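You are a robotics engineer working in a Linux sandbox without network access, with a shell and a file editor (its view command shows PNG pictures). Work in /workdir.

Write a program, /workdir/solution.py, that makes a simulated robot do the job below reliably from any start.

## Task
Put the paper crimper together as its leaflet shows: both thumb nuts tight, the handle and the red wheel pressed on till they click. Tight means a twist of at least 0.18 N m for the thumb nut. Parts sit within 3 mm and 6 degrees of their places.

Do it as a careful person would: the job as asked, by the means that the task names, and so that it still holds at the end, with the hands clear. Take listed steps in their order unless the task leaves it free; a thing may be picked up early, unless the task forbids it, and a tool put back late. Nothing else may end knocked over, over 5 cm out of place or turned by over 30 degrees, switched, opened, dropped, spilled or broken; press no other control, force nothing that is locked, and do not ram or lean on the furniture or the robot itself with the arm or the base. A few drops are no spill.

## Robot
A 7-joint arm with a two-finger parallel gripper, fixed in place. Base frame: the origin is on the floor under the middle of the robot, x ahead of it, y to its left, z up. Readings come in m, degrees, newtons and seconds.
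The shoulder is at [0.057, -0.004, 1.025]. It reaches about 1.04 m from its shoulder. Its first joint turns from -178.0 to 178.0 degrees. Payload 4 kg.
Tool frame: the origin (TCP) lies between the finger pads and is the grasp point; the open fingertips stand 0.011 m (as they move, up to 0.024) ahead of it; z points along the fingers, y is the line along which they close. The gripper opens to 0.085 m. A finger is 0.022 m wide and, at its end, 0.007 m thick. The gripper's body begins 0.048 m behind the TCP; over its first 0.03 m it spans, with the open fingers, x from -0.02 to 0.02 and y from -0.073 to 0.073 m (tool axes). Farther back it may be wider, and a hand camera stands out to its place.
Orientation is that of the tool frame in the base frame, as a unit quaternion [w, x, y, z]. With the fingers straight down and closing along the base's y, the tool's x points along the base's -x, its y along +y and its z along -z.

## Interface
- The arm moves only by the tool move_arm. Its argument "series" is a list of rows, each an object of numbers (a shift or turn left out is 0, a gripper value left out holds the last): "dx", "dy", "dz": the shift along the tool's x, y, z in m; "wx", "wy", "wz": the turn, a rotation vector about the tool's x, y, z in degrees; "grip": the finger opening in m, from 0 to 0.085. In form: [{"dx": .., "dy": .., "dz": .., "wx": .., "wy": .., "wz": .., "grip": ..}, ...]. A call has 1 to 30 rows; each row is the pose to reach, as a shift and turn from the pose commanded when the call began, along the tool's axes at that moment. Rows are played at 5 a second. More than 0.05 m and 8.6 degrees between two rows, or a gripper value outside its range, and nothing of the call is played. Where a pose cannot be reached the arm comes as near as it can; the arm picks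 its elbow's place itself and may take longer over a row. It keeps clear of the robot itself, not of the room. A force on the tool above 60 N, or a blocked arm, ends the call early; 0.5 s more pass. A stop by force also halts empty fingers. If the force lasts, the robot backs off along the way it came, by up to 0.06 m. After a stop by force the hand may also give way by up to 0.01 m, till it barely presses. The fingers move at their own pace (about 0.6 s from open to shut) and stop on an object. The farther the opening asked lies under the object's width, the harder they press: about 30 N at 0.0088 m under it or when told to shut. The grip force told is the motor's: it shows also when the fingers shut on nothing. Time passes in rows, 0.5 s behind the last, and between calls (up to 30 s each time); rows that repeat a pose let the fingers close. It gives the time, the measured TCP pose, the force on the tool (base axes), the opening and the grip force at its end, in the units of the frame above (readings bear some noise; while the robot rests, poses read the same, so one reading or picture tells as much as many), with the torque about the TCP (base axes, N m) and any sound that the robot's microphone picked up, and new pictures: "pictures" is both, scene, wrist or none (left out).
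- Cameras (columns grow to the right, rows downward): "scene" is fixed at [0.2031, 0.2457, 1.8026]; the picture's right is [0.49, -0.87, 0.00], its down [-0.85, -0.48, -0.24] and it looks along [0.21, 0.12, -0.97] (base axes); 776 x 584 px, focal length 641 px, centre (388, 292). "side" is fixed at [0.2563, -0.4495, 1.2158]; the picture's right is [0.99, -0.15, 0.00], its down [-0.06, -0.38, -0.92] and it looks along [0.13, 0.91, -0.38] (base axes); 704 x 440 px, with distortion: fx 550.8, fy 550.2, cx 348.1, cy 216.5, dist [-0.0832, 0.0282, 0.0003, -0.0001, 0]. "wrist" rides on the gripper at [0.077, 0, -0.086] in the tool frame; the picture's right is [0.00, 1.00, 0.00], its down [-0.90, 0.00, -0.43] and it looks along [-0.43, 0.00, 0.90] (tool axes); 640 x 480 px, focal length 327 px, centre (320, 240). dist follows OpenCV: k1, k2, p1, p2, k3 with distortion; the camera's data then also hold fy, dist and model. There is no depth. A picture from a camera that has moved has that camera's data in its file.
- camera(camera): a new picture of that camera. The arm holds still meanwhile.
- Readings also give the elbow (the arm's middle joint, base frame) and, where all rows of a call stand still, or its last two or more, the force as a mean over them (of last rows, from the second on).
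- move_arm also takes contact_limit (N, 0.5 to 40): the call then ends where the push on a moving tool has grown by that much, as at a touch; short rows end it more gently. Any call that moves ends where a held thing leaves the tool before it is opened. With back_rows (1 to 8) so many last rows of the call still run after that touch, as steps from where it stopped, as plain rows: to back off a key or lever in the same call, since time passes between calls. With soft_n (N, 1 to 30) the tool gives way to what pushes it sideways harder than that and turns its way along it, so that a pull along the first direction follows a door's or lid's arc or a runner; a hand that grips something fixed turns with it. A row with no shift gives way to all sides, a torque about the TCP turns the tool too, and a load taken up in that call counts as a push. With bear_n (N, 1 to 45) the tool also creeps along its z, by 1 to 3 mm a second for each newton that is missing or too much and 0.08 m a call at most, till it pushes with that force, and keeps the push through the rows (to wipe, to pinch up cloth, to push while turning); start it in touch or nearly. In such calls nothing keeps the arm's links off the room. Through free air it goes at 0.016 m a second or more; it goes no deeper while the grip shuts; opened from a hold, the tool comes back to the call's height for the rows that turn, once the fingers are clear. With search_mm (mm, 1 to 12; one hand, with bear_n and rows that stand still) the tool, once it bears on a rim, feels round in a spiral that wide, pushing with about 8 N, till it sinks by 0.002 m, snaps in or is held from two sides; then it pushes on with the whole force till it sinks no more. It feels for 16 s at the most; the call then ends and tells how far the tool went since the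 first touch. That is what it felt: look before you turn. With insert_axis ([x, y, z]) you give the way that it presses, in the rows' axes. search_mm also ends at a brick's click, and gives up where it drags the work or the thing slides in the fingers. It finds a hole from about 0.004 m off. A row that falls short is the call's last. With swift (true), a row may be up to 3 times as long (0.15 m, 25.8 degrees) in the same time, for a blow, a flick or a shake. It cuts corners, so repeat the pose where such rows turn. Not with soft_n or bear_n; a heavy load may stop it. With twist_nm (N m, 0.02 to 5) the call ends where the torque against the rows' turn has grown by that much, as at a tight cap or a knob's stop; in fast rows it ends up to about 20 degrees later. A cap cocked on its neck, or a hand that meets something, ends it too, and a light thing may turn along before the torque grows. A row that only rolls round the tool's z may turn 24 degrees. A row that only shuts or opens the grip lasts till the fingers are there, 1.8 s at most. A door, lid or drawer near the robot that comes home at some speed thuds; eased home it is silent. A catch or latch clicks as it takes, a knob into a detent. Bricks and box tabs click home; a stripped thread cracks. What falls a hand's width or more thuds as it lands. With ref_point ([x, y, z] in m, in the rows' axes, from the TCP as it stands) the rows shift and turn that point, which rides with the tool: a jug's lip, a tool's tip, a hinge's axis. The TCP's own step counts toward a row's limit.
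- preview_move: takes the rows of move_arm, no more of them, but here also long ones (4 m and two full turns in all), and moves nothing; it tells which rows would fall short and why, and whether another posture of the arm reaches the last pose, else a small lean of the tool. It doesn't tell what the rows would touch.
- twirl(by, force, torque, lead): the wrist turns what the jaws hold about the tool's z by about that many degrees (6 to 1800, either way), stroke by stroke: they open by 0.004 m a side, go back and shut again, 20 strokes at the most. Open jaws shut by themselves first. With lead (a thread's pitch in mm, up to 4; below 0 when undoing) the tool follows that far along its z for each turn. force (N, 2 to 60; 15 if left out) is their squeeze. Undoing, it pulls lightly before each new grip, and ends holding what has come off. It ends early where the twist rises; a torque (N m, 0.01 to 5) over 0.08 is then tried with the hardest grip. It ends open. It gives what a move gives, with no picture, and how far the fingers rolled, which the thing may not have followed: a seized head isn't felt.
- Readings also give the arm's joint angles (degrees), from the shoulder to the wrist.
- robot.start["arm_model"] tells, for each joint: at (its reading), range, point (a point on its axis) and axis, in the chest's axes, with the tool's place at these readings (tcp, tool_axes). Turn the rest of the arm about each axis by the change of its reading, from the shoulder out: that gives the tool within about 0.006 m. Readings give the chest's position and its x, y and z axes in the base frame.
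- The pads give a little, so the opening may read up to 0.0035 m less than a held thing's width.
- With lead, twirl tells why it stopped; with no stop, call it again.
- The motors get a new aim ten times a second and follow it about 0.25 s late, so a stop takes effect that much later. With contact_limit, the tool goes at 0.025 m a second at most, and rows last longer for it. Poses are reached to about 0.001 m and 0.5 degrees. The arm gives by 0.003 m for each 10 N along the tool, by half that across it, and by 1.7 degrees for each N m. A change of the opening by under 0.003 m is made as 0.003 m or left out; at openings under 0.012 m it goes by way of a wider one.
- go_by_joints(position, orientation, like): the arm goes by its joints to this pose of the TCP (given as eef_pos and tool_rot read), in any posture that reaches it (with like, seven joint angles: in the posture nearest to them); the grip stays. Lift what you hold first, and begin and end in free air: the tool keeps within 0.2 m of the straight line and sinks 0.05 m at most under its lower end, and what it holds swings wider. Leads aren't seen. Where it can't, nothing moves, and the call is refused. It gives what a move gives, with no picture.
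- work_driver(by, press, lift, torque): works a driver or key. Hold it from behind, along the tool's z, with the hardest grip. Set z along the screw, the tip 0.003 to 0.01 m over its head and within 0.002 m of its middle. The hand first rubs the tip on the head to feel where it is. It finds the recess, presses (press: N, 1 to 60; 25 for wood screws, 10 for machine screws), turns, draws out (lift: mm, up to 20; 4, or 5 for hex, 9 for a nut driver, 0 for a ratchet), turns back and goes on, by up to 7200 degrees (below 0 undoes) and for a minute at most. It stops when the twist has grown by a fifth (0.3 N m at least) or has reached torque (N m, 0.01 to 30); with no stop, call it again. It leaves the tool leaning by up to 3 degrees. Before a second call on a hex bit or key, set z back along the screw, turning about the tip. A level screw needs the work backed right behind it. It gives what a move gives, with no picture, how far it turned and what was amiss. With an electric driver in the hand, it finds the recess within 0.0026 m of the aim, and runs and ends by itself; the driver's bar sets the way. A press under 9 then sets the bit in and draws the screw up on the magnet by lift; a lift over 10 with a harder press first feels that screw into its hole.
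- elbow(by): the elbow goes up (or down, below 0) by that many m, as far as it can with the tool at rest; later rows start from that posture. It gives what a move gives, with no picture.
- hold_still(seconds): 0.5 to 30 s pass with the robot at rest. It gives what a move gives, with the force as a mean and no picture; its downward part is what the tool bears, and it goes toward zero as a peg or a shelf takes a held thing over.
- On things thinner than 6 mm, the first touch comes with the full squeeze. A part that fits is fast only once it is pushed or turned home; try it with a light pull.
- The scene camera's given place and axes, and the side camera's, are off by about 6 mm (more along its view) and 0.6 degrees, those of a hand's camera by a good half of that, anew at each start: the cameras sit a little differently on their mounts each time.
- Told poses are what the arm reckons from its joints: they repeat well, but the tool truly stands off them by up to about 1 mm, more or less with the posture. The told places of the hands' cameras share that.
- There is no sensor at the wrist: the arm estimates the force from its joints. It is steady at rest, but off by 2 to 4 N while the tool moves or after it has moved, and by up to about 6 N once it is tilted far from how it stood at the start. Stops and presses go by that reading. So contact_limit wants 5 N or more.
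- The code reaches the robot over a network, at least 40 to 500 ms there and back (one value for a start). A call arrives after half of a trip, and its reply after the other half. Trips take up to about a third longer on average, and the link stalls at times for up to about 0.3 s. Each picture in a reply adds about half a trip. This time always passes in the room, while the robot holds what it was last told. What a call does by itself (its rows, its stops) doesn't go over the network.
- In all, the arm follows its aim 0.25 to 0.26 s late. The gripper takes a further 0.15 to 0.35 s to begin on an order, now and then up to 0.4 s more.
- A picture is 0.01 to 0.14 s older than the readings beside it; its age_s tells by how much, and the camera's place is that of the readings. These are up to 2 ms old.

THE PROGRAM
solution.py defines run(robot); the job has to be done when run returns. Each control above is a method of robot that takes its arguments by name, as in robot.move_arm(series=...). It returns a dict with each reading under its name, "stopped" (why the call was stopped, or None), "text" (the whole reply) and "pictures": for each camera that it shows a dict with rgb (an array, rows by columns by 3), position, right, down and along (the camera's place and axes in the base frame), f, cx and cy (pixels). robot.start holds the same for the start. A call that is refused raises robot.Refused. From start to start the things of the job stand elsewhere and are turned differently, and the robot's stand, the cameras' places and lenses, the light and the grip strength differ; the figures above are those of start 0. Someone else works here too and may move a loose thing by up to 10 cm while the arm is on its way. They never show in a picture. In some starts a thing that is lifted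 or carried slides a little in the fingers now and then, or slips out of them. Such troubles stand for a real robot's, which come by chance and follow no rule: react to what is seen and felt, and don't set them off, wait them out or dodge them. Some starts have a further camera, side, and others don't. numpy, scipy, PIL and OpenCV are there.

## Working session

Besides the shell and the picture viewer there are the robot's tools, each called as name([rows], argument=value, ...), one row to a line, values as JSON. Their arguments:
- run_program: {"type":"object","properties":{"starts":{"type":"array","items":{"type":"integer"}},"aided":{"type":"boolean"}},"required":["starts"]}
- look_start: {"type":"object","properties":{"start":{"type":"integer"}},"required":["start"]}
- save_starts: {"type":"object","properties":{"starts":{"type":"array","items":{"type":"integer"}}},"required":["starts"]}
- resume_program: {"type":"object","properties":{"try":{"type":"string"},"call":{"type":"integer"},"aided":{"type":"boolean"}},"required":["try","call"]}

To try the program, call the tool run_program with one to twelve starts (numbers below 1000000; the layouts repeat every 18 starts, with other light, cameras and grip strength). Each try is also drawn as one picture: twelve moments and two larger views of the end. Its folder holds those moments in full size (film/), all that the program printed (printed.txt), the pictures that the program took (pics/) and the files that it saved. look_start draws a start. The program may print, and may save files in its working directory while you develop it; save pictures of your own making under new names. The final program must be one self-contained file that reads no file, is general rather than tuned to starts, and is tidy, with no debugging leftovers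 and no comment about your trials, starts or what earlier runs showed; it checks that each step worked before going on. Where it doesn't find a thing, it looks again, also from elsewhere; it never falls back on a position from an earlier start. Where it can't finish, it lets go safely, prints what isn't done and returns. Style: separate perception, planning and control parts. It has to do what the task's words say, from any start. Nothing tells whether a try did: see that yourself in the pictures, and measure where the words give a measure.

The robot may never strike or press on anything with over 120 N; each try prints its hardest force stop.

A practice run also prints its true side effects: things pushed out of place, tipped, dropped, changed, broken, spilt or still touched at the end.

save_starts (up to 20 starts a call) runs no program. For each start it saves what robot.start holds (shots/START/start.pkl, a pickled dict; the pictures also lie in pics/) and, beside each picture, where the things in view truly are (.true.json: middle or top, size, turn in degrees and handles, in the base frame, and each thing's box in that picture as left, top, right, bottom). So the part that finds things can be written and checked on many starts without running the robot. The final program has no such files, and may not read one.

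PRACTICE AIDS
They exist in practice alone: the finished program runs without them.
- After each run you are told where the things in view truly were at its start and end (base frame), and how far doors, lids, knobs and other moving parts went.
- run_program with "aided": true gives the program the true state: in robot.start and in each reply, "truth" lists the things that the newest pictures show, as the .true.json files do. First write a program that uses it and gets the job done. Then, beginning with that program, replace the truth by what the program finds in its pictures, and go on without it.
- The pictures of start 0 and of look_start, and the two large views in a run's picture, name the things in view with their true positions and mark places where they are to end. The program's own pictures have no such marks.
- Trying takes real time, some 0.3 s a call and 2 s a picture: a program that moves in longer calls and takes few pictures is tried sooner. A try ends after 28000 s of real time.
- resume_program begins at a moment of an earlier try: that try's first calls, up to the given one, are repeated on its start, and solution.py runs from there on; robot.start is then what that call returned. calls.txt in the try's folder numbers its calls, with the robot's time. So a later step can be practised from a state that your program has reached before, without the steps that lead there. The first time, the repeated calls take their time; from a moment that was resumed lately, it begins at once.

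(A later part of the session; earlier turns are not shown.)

View /workdir/v/a.png

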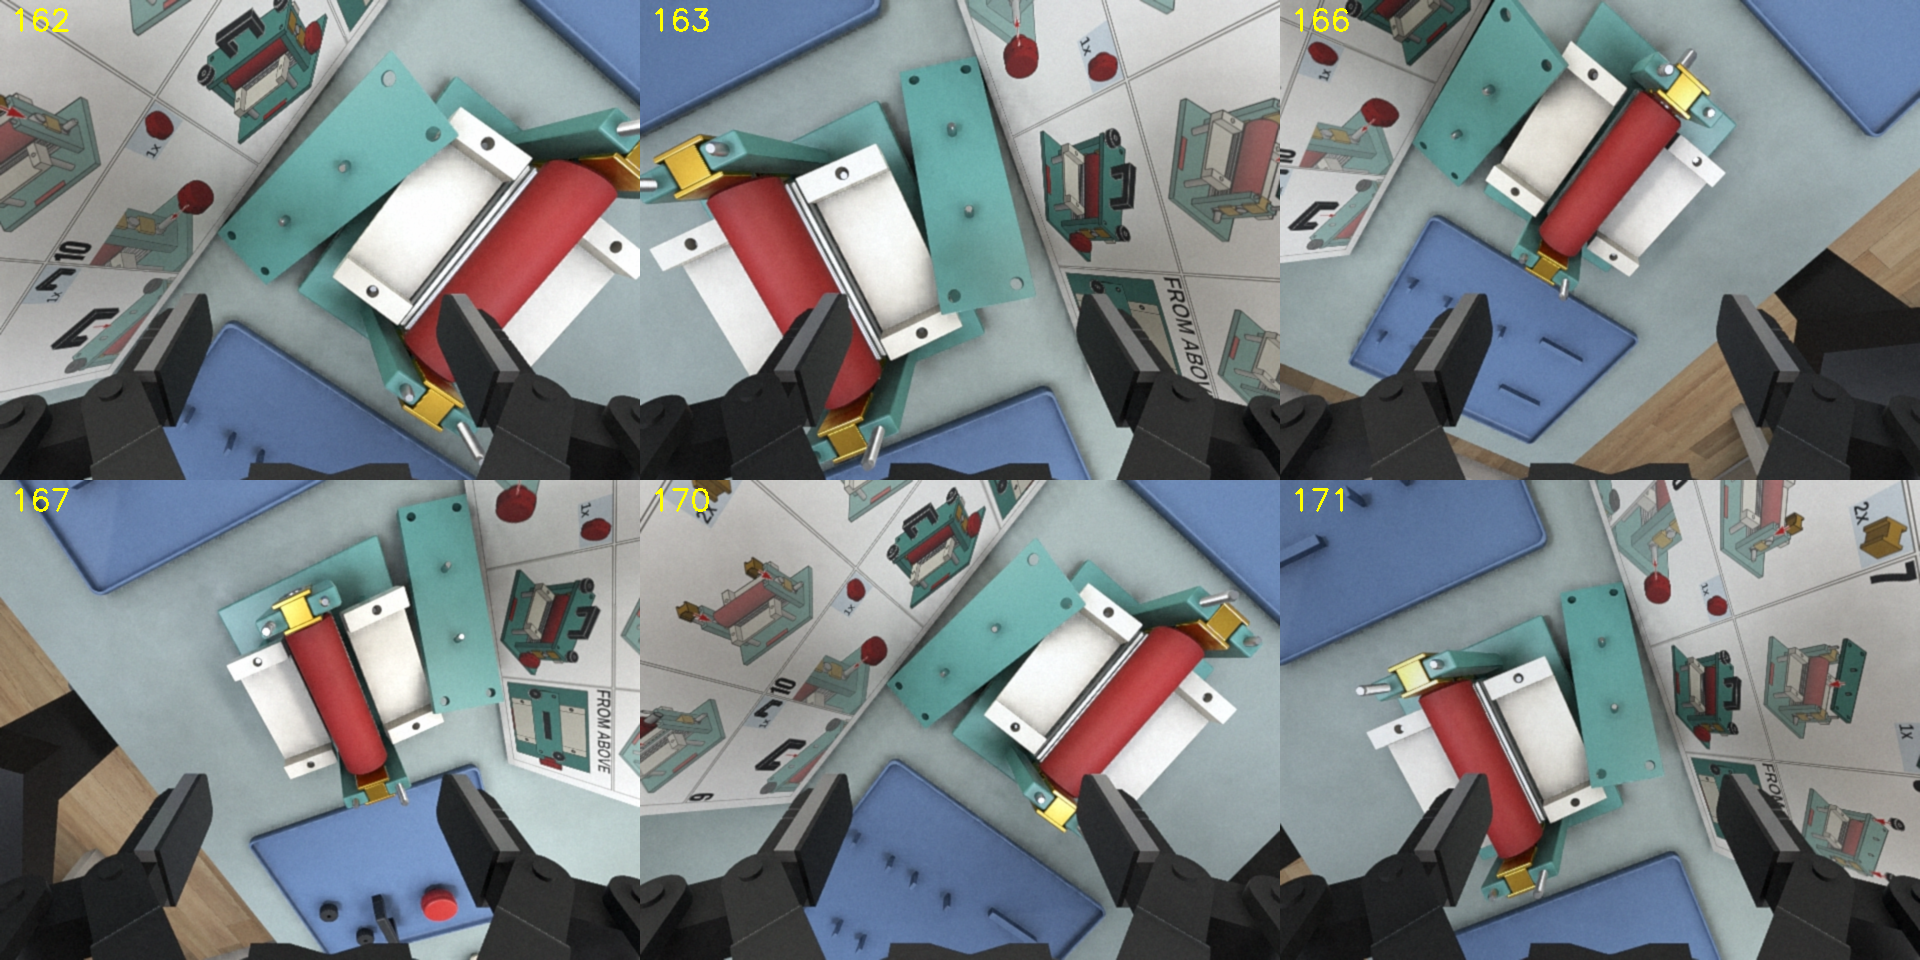

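```bash
cd /workdir; wc p/*.py; cat p/1_geometry.py p/2_kit.py
```

```text
   242   1352  10462 p/1_geometry.py
   227   1811  12677 p/2_kit.py
   686   5023  39789 p/3_perception.py
   369   2625  19726 p/4_planning.py
   137    768   7074 p/5_control.py
   367   1955  18764 p/6_job.py
  2028  13534 108492 total
"""Assembles the paper crimper as its leaflet shows.

The program has six parts: geometry, the kit (the parts' forms and places), perception (finding things in pictures
and fitting their edges), planning (grasps and paths), control (the arm's moves) and the job that ties them together.
Lengths are in m and angles in degrees, but for the parts' drawings, which are in mm.
"""
import copy
import itertools
import re
from functools import lru_cache, partial

import cv2
import numpy as np
from scipy import ndimage
from scipy.linalg import block_diag
from scipy.spatial.transform import Rotation

# ======================================================================================================================
# Geometry
# ======================================================================================================================

MM = 1e-3
X, Y, Z = np.eye(3)


def unit(v):
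    v = np.asarray(v, float)
    return v / np.maximum(np.linalg.norm(v, axis=-1, keepdims=True), 1e-12)


def turn(axis, degrees):
    return Rotation.from_rotvec(unit(axis) * np.radians(degrees)).as_matrix()


def angle_between(a, b):
    return float(np.degrees(np.arccos(np.clip(unit(a) @ unit(b), -1, 1))))


def angle_about(axis, a, b):
    return float(np.degrees(np.arctan2(np.cross(a, b) @ axis, a @ b)))


def swing(a, b):
    """The least rotation that lays direction a onto direction b."""
    axis = np.cross(a, b)
    return turn(axis if np.linalg.norm(axis) > 1e-9 else np.cross(a, (1, 2, 3.3)), angle_between(a, b))


def ramp(value, low, high):
    return np.clip((value - low) / (high - low), 0, 1)


class Pose:
    """A rigid placement: position p and rotation matrix R."""

    def __init__(self, p=(0, 0, 0), R=None):
        self.p = np.array(p, float)
        self.R = np.eye(3) if R is None else np.array(R, float)

    def __matmul__(self, other):
        if isinstance(other, Pose):
            return Pose(self.p + self.R @ other.p, self.R @ other.R)
        return np.asarray(other, float) @ self.R.T + self.p

    def inv(self):
        return Pose(-self.R.T @ self.p, self.R.T)

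    def shifted(self, by):
        return Pose(self.p + by, self.R)

    def nudged(self, step):
        """Shifted by step[:3] and turned about its own origin by the rotation vector step[3:]."""
        return Pose(self.p + step[:3], Rotation.from_rotvec(step[3:]).as_matrix() @ self.R)

    def offset_from(self, other):
        """The step that nudges the other pose onto this one."""
        return np.r_[self.p - other.p, Rotation.from_matrix(self.R @ other.R.T).as_rotvec()]

    def distance(self, other):
        """How far it is from the other pose, in m and in degrees."""
        step = self.offset_from(other)
        return float(np.linalg.norm(step[:3])), float(np.degrees(np.linalg.norm(step[3:])))

    @property
    def yaw(self):
        return float(np.degrees(np.arctan2(self.R[1, 0], self.R[0, 0])))


def spread(half, spacing):
    count = max(1, int(2 * half / spacing + 0.1))
    return (np.arange(count) + 0.5) / count * 2 * half - half


def ring(a, b, count):
    """Outward directions and tangents round a circle in the plane of a and b."""
    return [(a * np.cos(t) + b * np.sin(t), b * np.cos(t) - a * np.sin(t))
            for t in (np.arange(count) + 0.5) * 2 * np.pi / count]


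class Solid:
    """A box, or with an axis a cylinder, that lies along its part's axes. It is drawn in mm."""

    def __init__(self, x, y, z, axis=None, bevel=0.0, drawn=True):
        span = np.sort(np.array([x, y, z], float), axis=1) * MM
        self.centre, self.half = span.mean(1), (span[:, 1] - span[:, 0]) / 2
        self.axis, self.bevel, self.drawn = axis, bevel * MM, drawn
        self.across = None if axis is None else [(axis + 1) % 3, (axis + 2) % 3]
        if axis is None:
            corners = np.array(list(itertools.product((-1, 1), repeat=3)))
        else:
            corners = np.array([out + end * np.eye(3)[axis] for out, _ in ring(*np.eye(3)[self.across], 24)
                                for end in (-1, 1)])
        self.corners = self.centre + corners * self.half

    def shifted(self, by):
        moved = copy.copy(self)
        moved.centre, moved.corners = self.centre + by, self.corners + by
        return moved

    def distance(self, points):
        """Signed distances of points from the surface, below zero inside."""
        q = points - self.centre
        if self.axis is None:
            q = np.abs(q) - self.half
        else:
            q = np.stack([np.abs(q[:, self.axis]) - self.half[self.axis],
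                          np.linalg.norm(q[:, self.across], axis=1) - self.half[self.across[0]]], 1)

    def hides(self, eye, points):
        """Which of the sight lines from the eye to the points pass through the solid."""
        o, d = eye - self.centre, points - eye
        d = np.where(np.abs(d) < 1e-12, 1e-12, d)
        half = np.maximum(self.half - 0.3 * MM - 0.45 * self.bevel, 1e-5)
        a, b = (-half - o) / d, (half - o) / d
        enter, leave = np.minimum(a, b).max(1), np.maximum(a, b).min(1)
        if self.axis is not None:
            o, d, radius = o[self.across], d[:, self.across], half[self.across[0]]
            dd, do = (d ** 2).sum(1), d @ o
            root = np.sqrt(np.maximum(do ** 2 - dd * (o @ o - radius ** 2), 0))
            enter, leave = np.maximum(enter, (-do - root) / dd), np.minimum(leave, (-do + root) / dd)
        return (enter < leave) & (enter < 1) & (leave > 0)

    def skin(self, spacing):
        """Points all over the surface."""
        counts = np.ceil(2 * self.half / spacing).astype(int) + 1
        grid = np.stack(np.meshgrid(*[np.linspace(-1, 1, n) for n in counts]), -1).reshape(-1, 3)
        grid = grid[np.abs(grid).max(1) == 1]
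        if self.axis is not None:
            flat = grid[:, self.across]
            grid[:, self.across] = unit(flat) * np.abs(flat).max(1, keepdims=True)
        return self.centre + grid * self.half

    def edges(self, spacing):
        """Rows of: point inside the bevel, tangent, the two faces' normals, bevel radius, side of a cylinder."""
        rows, bevel = [], self.bevel
        for k in range(3) if self.axis is None else [self.axis]:
            along, a, b = np.roll(np.eye(3), -k, axis=0)
            steps = spread(self.half[k] - bevel, spacing)
            if self.axis is None:
                for na, nb in ((a, b), (a, -b), (-a, b), (-a, -b)):
                    core = self.centre + (na + nb) * (self.half - bevel)
                    rows += [np.r_[core + t * along, along, na, nb, bevel, 0] for t in steps]
                continue
            radius = self.half @ a
            rows += [np.r_[self.centre + t * along, along, a, b, radius, side] for t in steps for side in (-1, 1)]
            for out, tangent in ring(a, b, max(12, int(2 * np.pi * radius / spacing))):
                for end in (along, -along):
                    core = self.centre + end * (self.half[k] - bevel) + out * (radius - bevel)
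                    rows.append(np.r_[core, tangent, end, out, bevel, 0])
        return np.array(rows)


def rod(axis, span, diameter, at=(0, 0), **options):
    """A cylinder along an axis; at gives its place along the other two axes, in their order."""
    spans = [(c - diameter / 2, c + diameter / 2) for c in at]
    spans.insert(axis, span)
    return Solid(*spans, axis=axis, **options)


def hole(centre, normal, diameter):
    """The rim of a hole in a face, as edge rows."""
    return [np.r_[(np.array(centre) + out * diameter / 2) * MM, tangent, normal, normal, 0, 0]
            for out, tangent in ring(np.roll(normal, 1), np.roll(normal, 2), 20)]


def line(start, end, normal, spacing=2.0):
    """A line on a face, as edge rows."""
    start, end = np.array(start) * MM, np.array(end) * MM
    tangent = unit(end - start)
    return [np.r_[(start + end) / 2 + t * tangent, tangent, normal, normal, 0, 0]
            for t in spread(np.linalg.norm(end - start) / 2, spacing * MM)]


class Shape:
    """A thing's form: its solids and the edges that a camera can see on it."""

    def __init__(self, solids, marks=(), spacing=2.0):
        self.solids, self.marks = solids, marks
        self.corners = np.vstack([solid.corners for solid in solids])
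        self.centre = (self.corners.min(0) + self.corners.max(0)) / 2
        self.radius = np.linalg.norm(self.corners - self.centre, axis=1).max()
        rows = [np.array(marks).reshape(-1, 14)]
        for solid in (s for s in solids if s.drawn):
            edges = solid.edges(spacing * MM)
            a, b = edges[:, 6:9], edges[:, 9:12]
            corner = edges[:, :3] + (a + b) * edges[:, 12:13]
            joined = np.zeros(len(edges), bool)
            for other, probe in itertools.product(solids, (a - b, b - a)):
                if other is not solid:
                    joined |= other.distance(corner + 0.4 * MM * probe) < 0
            rows.append(edges[~joined | (edges[:, 13] != 0)])
        self.edges = np.vstack(rows)

    def outline(self, eye):
        """The edge points that face the eye, their outward directions, and which of them are silhouette."""
        e = self.edges
        core, tangent, a, b, radius, side = e[:, :3], e[:, 3:6], e[:, 6:9], e[:, 9:12], e[:, 12:13], e[:, 13]
        sight = unit(eye - core)
        facing_a, facing_b = (a * sight).sum(1), (b * sight).sum(1)
        out = np.cross(tangent, sight)
        crosswise = np.linalg.norm(out, axis=1) > 0.2
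        out = unit(out) * np.where(side != 0, side, np.where((out * (a + b)).sum(1) < 0, -1, 1))[:, None]
        silhouette = (side != 0) | ((facing_a > 0) != (facing_b > 0))
        points = core + radius * np.where(silhouette[:, None], out, unit(a + b))
        keep = crosswise & (silhouette | (np.minimum(facing_a, facing_b) > 0.15))
        keep[keep] = ~self.hides(eye, points[keep])
        return points[keep], tangent[keep], out[keep], silhouette[keep]

    def hides(self, eye, points):
        hidden = np.zeros(len(points), bool)
        for solid in self.solids:
            hidden |= solid.hides(eye, points)
        return hidden

    def distance(self, points):
        return np.min([solid.distance(points) for solid in self.solids], axis=0)

    @lru_cache(maxsize=None)
    def skin(self, spacing):
        return np.vstack([solid.skin(spacing) for solid in self.solids])


# ======================================================================================================================
# The kit and the hand
# ======================================================================================================================
# The frame's x runs along the rollers toward the wheel, its y away from the red stripe, its z up from the bench.

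BENCH = 0.74
TRAY_FLOOR = 4 * MM
TRAY_RIM = 12 * MM
THREAD_PITCH_MM = 1.0
SIDES = (1, -1)
CORNERS = list(itertools.product(SIDES, SIDES))
LEVEL = np.eye(3)


class Grip:
    """A way to hold a part: the line of closing, the point between the pads, the width there, and how far past
    that point the fingertips may reach, best first. Measures are in mm."""

    def __init__(self, closing, centre, width, bites, cost=0.0):
        self.closing, self.centre, self.width = closing, np.array(centre) * MM, width * MM
        self.bites, self.cost = np.array(bites) * MM, cost


class Kind:
    """A sort of thing. rests are the ways in which it can lie, the usual ones first; flips are the axes about which
    half a turn leaves it the same, axis is the one that it is round about, lookalike is a move that leaves all but
    its details in place, and bulk is the shape that the hand keeps clear of."""

    def __init__(self, name, colour, shape, rests=(LEVEL,), usual=1, flips=(), axis=None, lookalike=None, grips=(),
                 bulk=None):
        self.name, self.colour, self.shape, self.rests, self.usual = name, colour, shape, rests, usual
        self.axis, self.lookalike, self.grips, self.bulk = axis, lookalike, grips, bulk or shape
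        self.flips = [LEVEL] + [turn(flip, 180) for flip in flips]
        self.long = shape.radius > 0.05

    def twins(self, step=15):
        """The rotations that leave it the same."""
        rolls = [LEVEL] if self.axis is None else [turn(self.axis, a) for a in range(0, 360, step)]
        return [flip @ roll for flip in self.flips for roll in rolls]

    def turned(self, pose, R):
        """The pose with its middle kept and another rotation."""
        return Pose(pose @ self.shape.centre - R @ self.shape.centre, R)

    def nearest_twin(self, pose, like):
        """Of the poses that show the thing just as pose does, the one that is turned least from like."""
        twins = []
        for flip in self.flips:
            R = pose.R @ flip
            if self.axis is not None:
                R = swing(like.R @ self.axis, R @ self.axis) @ like.R
            twins.append(self.turned(pose, R))
        return min(twins, key=lambda twin: twin.distance(like)[1])

    def misfit(self, pose, like):
        """How far its farthest point lies from where it would be at another pose."""
        corners = self.shape.corners
        return float(np.linalg.norm(self.nearest_twin(pose, like) @ corners - like @ corners, axis=1).max())

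    def yaws(self, rest, step):
        """The turns about the vertical that differ from each other when it lies that way."""
        if self.axis is not None and abs(Z @ rest @ self.axis) > 0.99:
            return [0.0]
        lying, turned = Pose(R=rest), Pose(R=turn(Z, 180) @ rest)
        return np.arange(0, 180 if self.nearest_twin(turned, lying).distance(lying)[1] < 1 else 360, step)

    def resting(self, rest, yaw, place, floor):
        """Its pose when it lies on a floor with its middle over a place."""
        R = turn(Z, yaw) @ rest
        return Pose(np.r_[place[:2] - (R @ self.shape.centre)[:2], floor - (self.shape.corners @ R[2]).min()], R)


class Thing:
    """One thing of a kind, at a pose in the base frame. One that lies askew keeps the views that it was fitted to."""

    def __init__(self, kind, pose, quality=1.0, views=()):
        self.kind, self.pose, self.quality, self.views = kind, pose, quality, list(views)

    @property
    def centre(self):
        return self.pose @ self.kind.shape.centre

    @property
    def foot(self):
        return (self.pose @ self.kind.shape.corners)[:, 2].min()


def frame_shape():
    solids = [Solid((-95, 95), (-74.4, 74.4), (2.2, 11.9), bevel=1.4)]
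    solids += [Solid((s * 68, s * 79.8), (-8.5, 8.5), (11.9, 34.4), bevel=1.4) for s in SIDES]
    for s, t in CORNERS:
        solids += [Solid((s * 68, s * 79.8), (t * 8.5, t * 26.6), (11.9, 107), bevel=1.4),
                   rod(2, (11.9, 54), 11.8, (s * 50, t * 47)),
                   rod(2, (54, 65.6), 5.7, (s * 50, t * 47), bevel=1.5),
                   rod(2, (107, 128.8 if s == t else 114.2), 5.6, (s * 74, t * 18), bevel=1.5, drawn=s != t)]
    stripe = [(-30, -73.4, 11.9), (-30, -62.1, 11.9), (30, -62.1, 11.9), (30, -73.4, 11.9)]
    return Shape(solids, [row for a, b in zip(stripe, stripe[1:]) for row in line(a, b, Z)], spacing=3)


def tray_kind(name, length, width, fixtures=()):
    """A tray; the hand gives its rim 2 mm more room, since its pose is less sure than a part's."""
    def shape(margin):
        x, y, top, wall = length / 2 + margin, width / 2 + margin, TRAY_RIM / MM, 4 + 2 * margin
        solids = [Solid((-x + 1, x - 1), (-y + 1, y - 1), (0, TRAY_FLOOR / MM), drawn=False), *fixtures]
        for s in SIDES:
            solids += [Solid((s * x, s * (x - wall)), (-y, y), (0, top), bevel=1.5),
                       Solid((-x, x), (s * y, s * (y - wall)), (0, top), bevel=1.5)]
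        return Shape(solids, spacing=8)

    return Kind(name, "blue", shape(0), flips=[Z], bulk=shape(2))


def roller_shape(body, extra=()):
    return Shape([body, *[rod(0, (s * 60, s * 84.6), 15.8, bevel=0.5) for s in SIDES], *extra])


UPSIDE_DOWN, ON_SIDE, ON_END = turn(X, 180), turn(X, 90), turn(Y, 90)
CHOCKS = [Solid((x - 4, x + 4), (y - 2, y + 2), (4, 23), drawn=False) for x in (-56, 37) for y in (3, 46, 75, 117)]
RIBS = [Solid((s * 46, s * 54), (-102, -42), (4, 12), drawn=False) for s in SIDES]
ROLLER_GRIPS = [Grip(Y, (x, 0, 0), 35, (13, 10, 7), cost=abs(x) / 10) for x in (0, -22, 22)]

FRAME = Kind("frame", "teal", frame_shape())
TRAYS = [tray_kind("fittings tray", 280, 290), tray_kind("roller tray", 250, 270, CHOCKS + RIBS)]
FLUTED = Kind("fluted roller", "steel",
              roller_shape(rod(0, (-60.8, 60.8), 35.8, bevel=0.3),
                           [rod(0, (-62.9, 62.9), 31, bevel=1), rod(0, (84.6, 105.4), 9.4, bevel=2.5)]),
              axis=X, lookalike=Pose(R=turn(Z, 180)), grips=ROLLER_GRIPS)
RUBBER = Kind("rubber roller", "red", roller_shape(rod(0, (-62.6, 62.6), 35.9, bevel=3.6)),
              flips=[Z], axis=X, grips=ROLLER_GRIPS)
TABLE = Kind("feed table", "white",
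             Shape([Solid((-43, 43), (-23, 23), (0, 4.7))] + [Solid((s * 43, s * 57), (-23, 23), (0, 17.8)) for s in SIDES],
                   [row for s in SIDES for row in hole((s * 50, 0, 17.8), Z, 6.8) + hole((s * 50, 0, 0), -Z, 6.8)]),
             rests=(LEVEL, UPSIDE_DOWN, ON_SIDE), flips=[Z], lookalike=Pose(17.8 * MM * Z, UPSIDE_DOWN),
             grips=[Grip(X, (s * 50, t * 6, 11), 14, (4, 1, -2)) for s, t in CORNERS]
             + [Grip(Y, (s * x, 0, z), 46, (6, 3, 0), cost) for s in SIDES for x, z, cost in ((45, 9, 0.5), (49, 3, 1.5))])
BLOCK = Kind("bearing block", "gold",
             Shape([Solid((-6.8, 6.8), (-7.9, 7.9), (0, 20), bevel=0.5)]
                   + [Solid((s * 6.8, s * 9.8), (-12.9, 12.9), (0, 20), bevel=1) for s in SIDES],
                   [row for s, t in CORNERS for row in line((s * 6.8, -7, 10 + t * 10), (s * 6.8, 7, 10 + t * 10), t * Z, 1.5)],
                   spacing=1.5),
             rests=(LEVEL, ON_END, ON_SIDE), flips=[X, Y, Z],
             grips=[Grip(X, (0, 0, 10), 19.6, (4, 2, 0, -2)), Grip(Y, (0, 0, 10), 25.8, (6, 4, 2), cost=1),
                    Grip(Z, (0, 0, 10), 20, (5, 3, 1), cost=1)])
BRIDGE = Kind("bridge plate", "teal",
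              Shape([Solid((-82.9, 82.9), (-27, 27), (0, 7.9))] + [rod(2, (7.9, 16.5), 6, (s * 28, 0), bevel=1.5) for s in SIDES],
                    [row for s, t in CORNERS
                     for row in hole((s * 74, t * 18, 7.9), Z, 7.3) + hole((s * 74, t * 18, 0), -Z, 7.3)]),
              rests=(LEVEL, UPSIDE_DOWN), flips=[Z], lookalike=Pose(7.9 * MM * Z, UPSIDE_DOWN),
              grips=[Grip(Y, (x, 0, 4), 54, (8, 5, 3.3, 1.8), cost=abs(x) / 10) for x in (0, -18, 18, -36, 36, -60, 60)])
NUT = Kind("thumb nut", "black",
           Shape([rod(2, (4.9, 16), 25.4, bevel=0.3), rod(2, (0, 4.9), 15.4)],
                 hole((0, 0, 16), Z, 6.4) + hole((0, 0, 0), -Z, 6.4), spacing=1.5),
           rests=(LEVEL, UPSIDE_DOWN, ON_SIDE), axis=Z, grips=[Grip(X, (0, 0, 10.5), 26.3, (7, 5, 3, 0.5, -1.5))])
HANDLE = Kind("carrying handle", "black",
              Shape([Solid((-34.9, 34.9), (-7, 7), (24.2, 35.7), bevel=2.4)]
                    + [Solid((s * 21.1, s * 34.9), (-7, 7), (0, 24.2)) for s in SIDES]),
              rests=(LEVEL, ON_SIDE, UPSIDE_DOWN), usual=2, flips=[Z],
              grips=[Grip(X, (0, 0, 22), 70, (8, 4, 0, -3.5)), Grip(Y, (0, 0, 30), 14, (9, 6, 3), cost=0.3)])
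WHEEL = Kind("turning wheel", "red", Shape([rod(2, (8.5, 26), 46.3, bevel=3), rod(2, (0, 8.5), 20)], hole((0, 0, 0), -Z, 10)),
             rests=(LEVEL, UPSIDE_DOWN, ON_SIDE), axis=Z, grips=[Grip(X, (0, 0, 17.5), 47, (10, 7, 4))])

PARTS = [FLUTED, RUBBER, TABLE, BLOCK, BRIDGE, NUT, HANDLE, WHEEL]
LEAFLET = Kind("leaflet", "white", Shape([Solid((-290, 290), (0, 20), (0, 310), drawn=False)]))
LEAFLET_STAND = Pose((0, 0.115, 0), turn(X, -26))
TRAY_SPOTS = [(0.28, -0.04, 0), (-0.27, -0.04, 0)]


class Seat:
    """A part's place on the frame. It goes in along the way and is guided over the last mm of travel. Over the last
    snug mm it has to be screwed or pressed; it is let go so many mm short where the fingers can't follow it."""

    def __init__(self, name, kind, place, travel, way=-Z, attitude=LEVEL, snug=0.0, short=0.0):
        self.name, self.kind, self.pose = name, kind, Pose(np.array(place) * MM, attitude)
        self.way, self.travel, self.snug, self.short = way, travel * MM, snug * MM, short * MM


SEATS = [Seat("fluted roller", FLUTED, (0, 0, 42.3), 73),
         Seat("back feed table", TABLE, (0, 47, 54), 11.6),
         Seat("front feed table", TABLE, (0, -47, 54), 11.6),
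         Seat("lower left bearing block", BLOCK, (-73.9, 0, 50.2), 56.8, short=5),
         Seat("lower right bearing block", BLOCK, (73.9, 0, 50.2), 56.8, short=5),
         Seat("rubber roller", RUBBER, (0, 0, 78.2), 37),
         Seat("upper left bearing block", BLOCK, (-73.9, 0, 86.2), 20.8, short=5),
         Seat("upper right bearing block", BLOCK, (73.9, 0, 86.2), 20.8, short=5),
         Seat("bridge plate", BRIDGE, (0, 0, 107), 21.8),
         Seat("left thumb nut", NUT, (-74, -18, 115), 13.8, snug=6),
         Seat("right thumb nut", NUT, (74, 18, 115), 13.8, snug=6),
         Seat("carrying handle", HANDLE, (0, 0, 115), 8.5, snug=2.5),
         Seat("red wheel", WHEEL, (85, 0, 42.3), 20.4, way=-X, attitude=ON_END, snug=3)]


@lru_cache(maxsize=None)
def assembly(count):
    """The frame with so many of its upright parts on it, as one thing."""
    parts = [solid.shifted(seat.pose.p) for seat in SEATS[:count] for solid in seat.kind.shape.solids]
    return Kind(FRAME.name, FRAME.colour, Shape(FRAME.shape.solids + parts, FRAME.shape.marks, spacing=3))


FULL_OPENING = 0.085
CAMERA_MOUNT = Pose((0.0772, 0, -0.0861), turn(Y, -25.5) @ turn(Z, 90))


def fingertip(gap):
    """How far the fingertips stand ahead of the TCP at this opening."""
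    return (np.sqrt(57.1 ** 2 - (gap / MM / 2 - 5) ** 2) - 31.9) * MM


@lru_cache(maxsize=None)
def hand_shapes(gap_mm):
    """The pads, the rest of the fingers, and the hand's body with its camera, in the tool frame."""
    half, tip = gap_mm / 2, fingertip(gap_mm * MM) / MM
    pads, links = [], []
    for s in SIDES:
        pads.append(Solid((-11, 11), (s * half, s * (half + 7)), (tip - 38, tip), drawn=False))
        links += [Solid((-8, 8), (s * (half + 7), s * (half + 14)), (tip - 38, tip - 7), drawn=False),
                  Solid((-14, 14), (s * (half + 2), s * (half + 33)), (tip - 58, tip - 35), drawn=False),
                  Solid((-20, 20), (s * (half + 2), s * (half + 16)), (-60, tip - 40), drawn=False)]
    body = [Solid((-20, 20), (-73, 73), (-80, -48), drawn=False), rod(2, (-145, -66), 78, drawn=False),
            rod(2, (-330, -145), 94, drawn=False), Solid((55, 124), (-30, 30), (-130, -72), drawn=False)]
    return Shape(pads), Shape(links), Shape(body)


OPEN_PADS = Kind("open pads", "black",
                 Shape([Solid((-11.1, 11.1), (s * 43.2, s * 49.9), (-25.8, 12.2)) for s in SIDES],
                       [row for s in SIDES for row in line((11.1, s * 43, 8.7), (11.1, s * 50, 8.7), X, 0.6)], spacing=1.5))
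```

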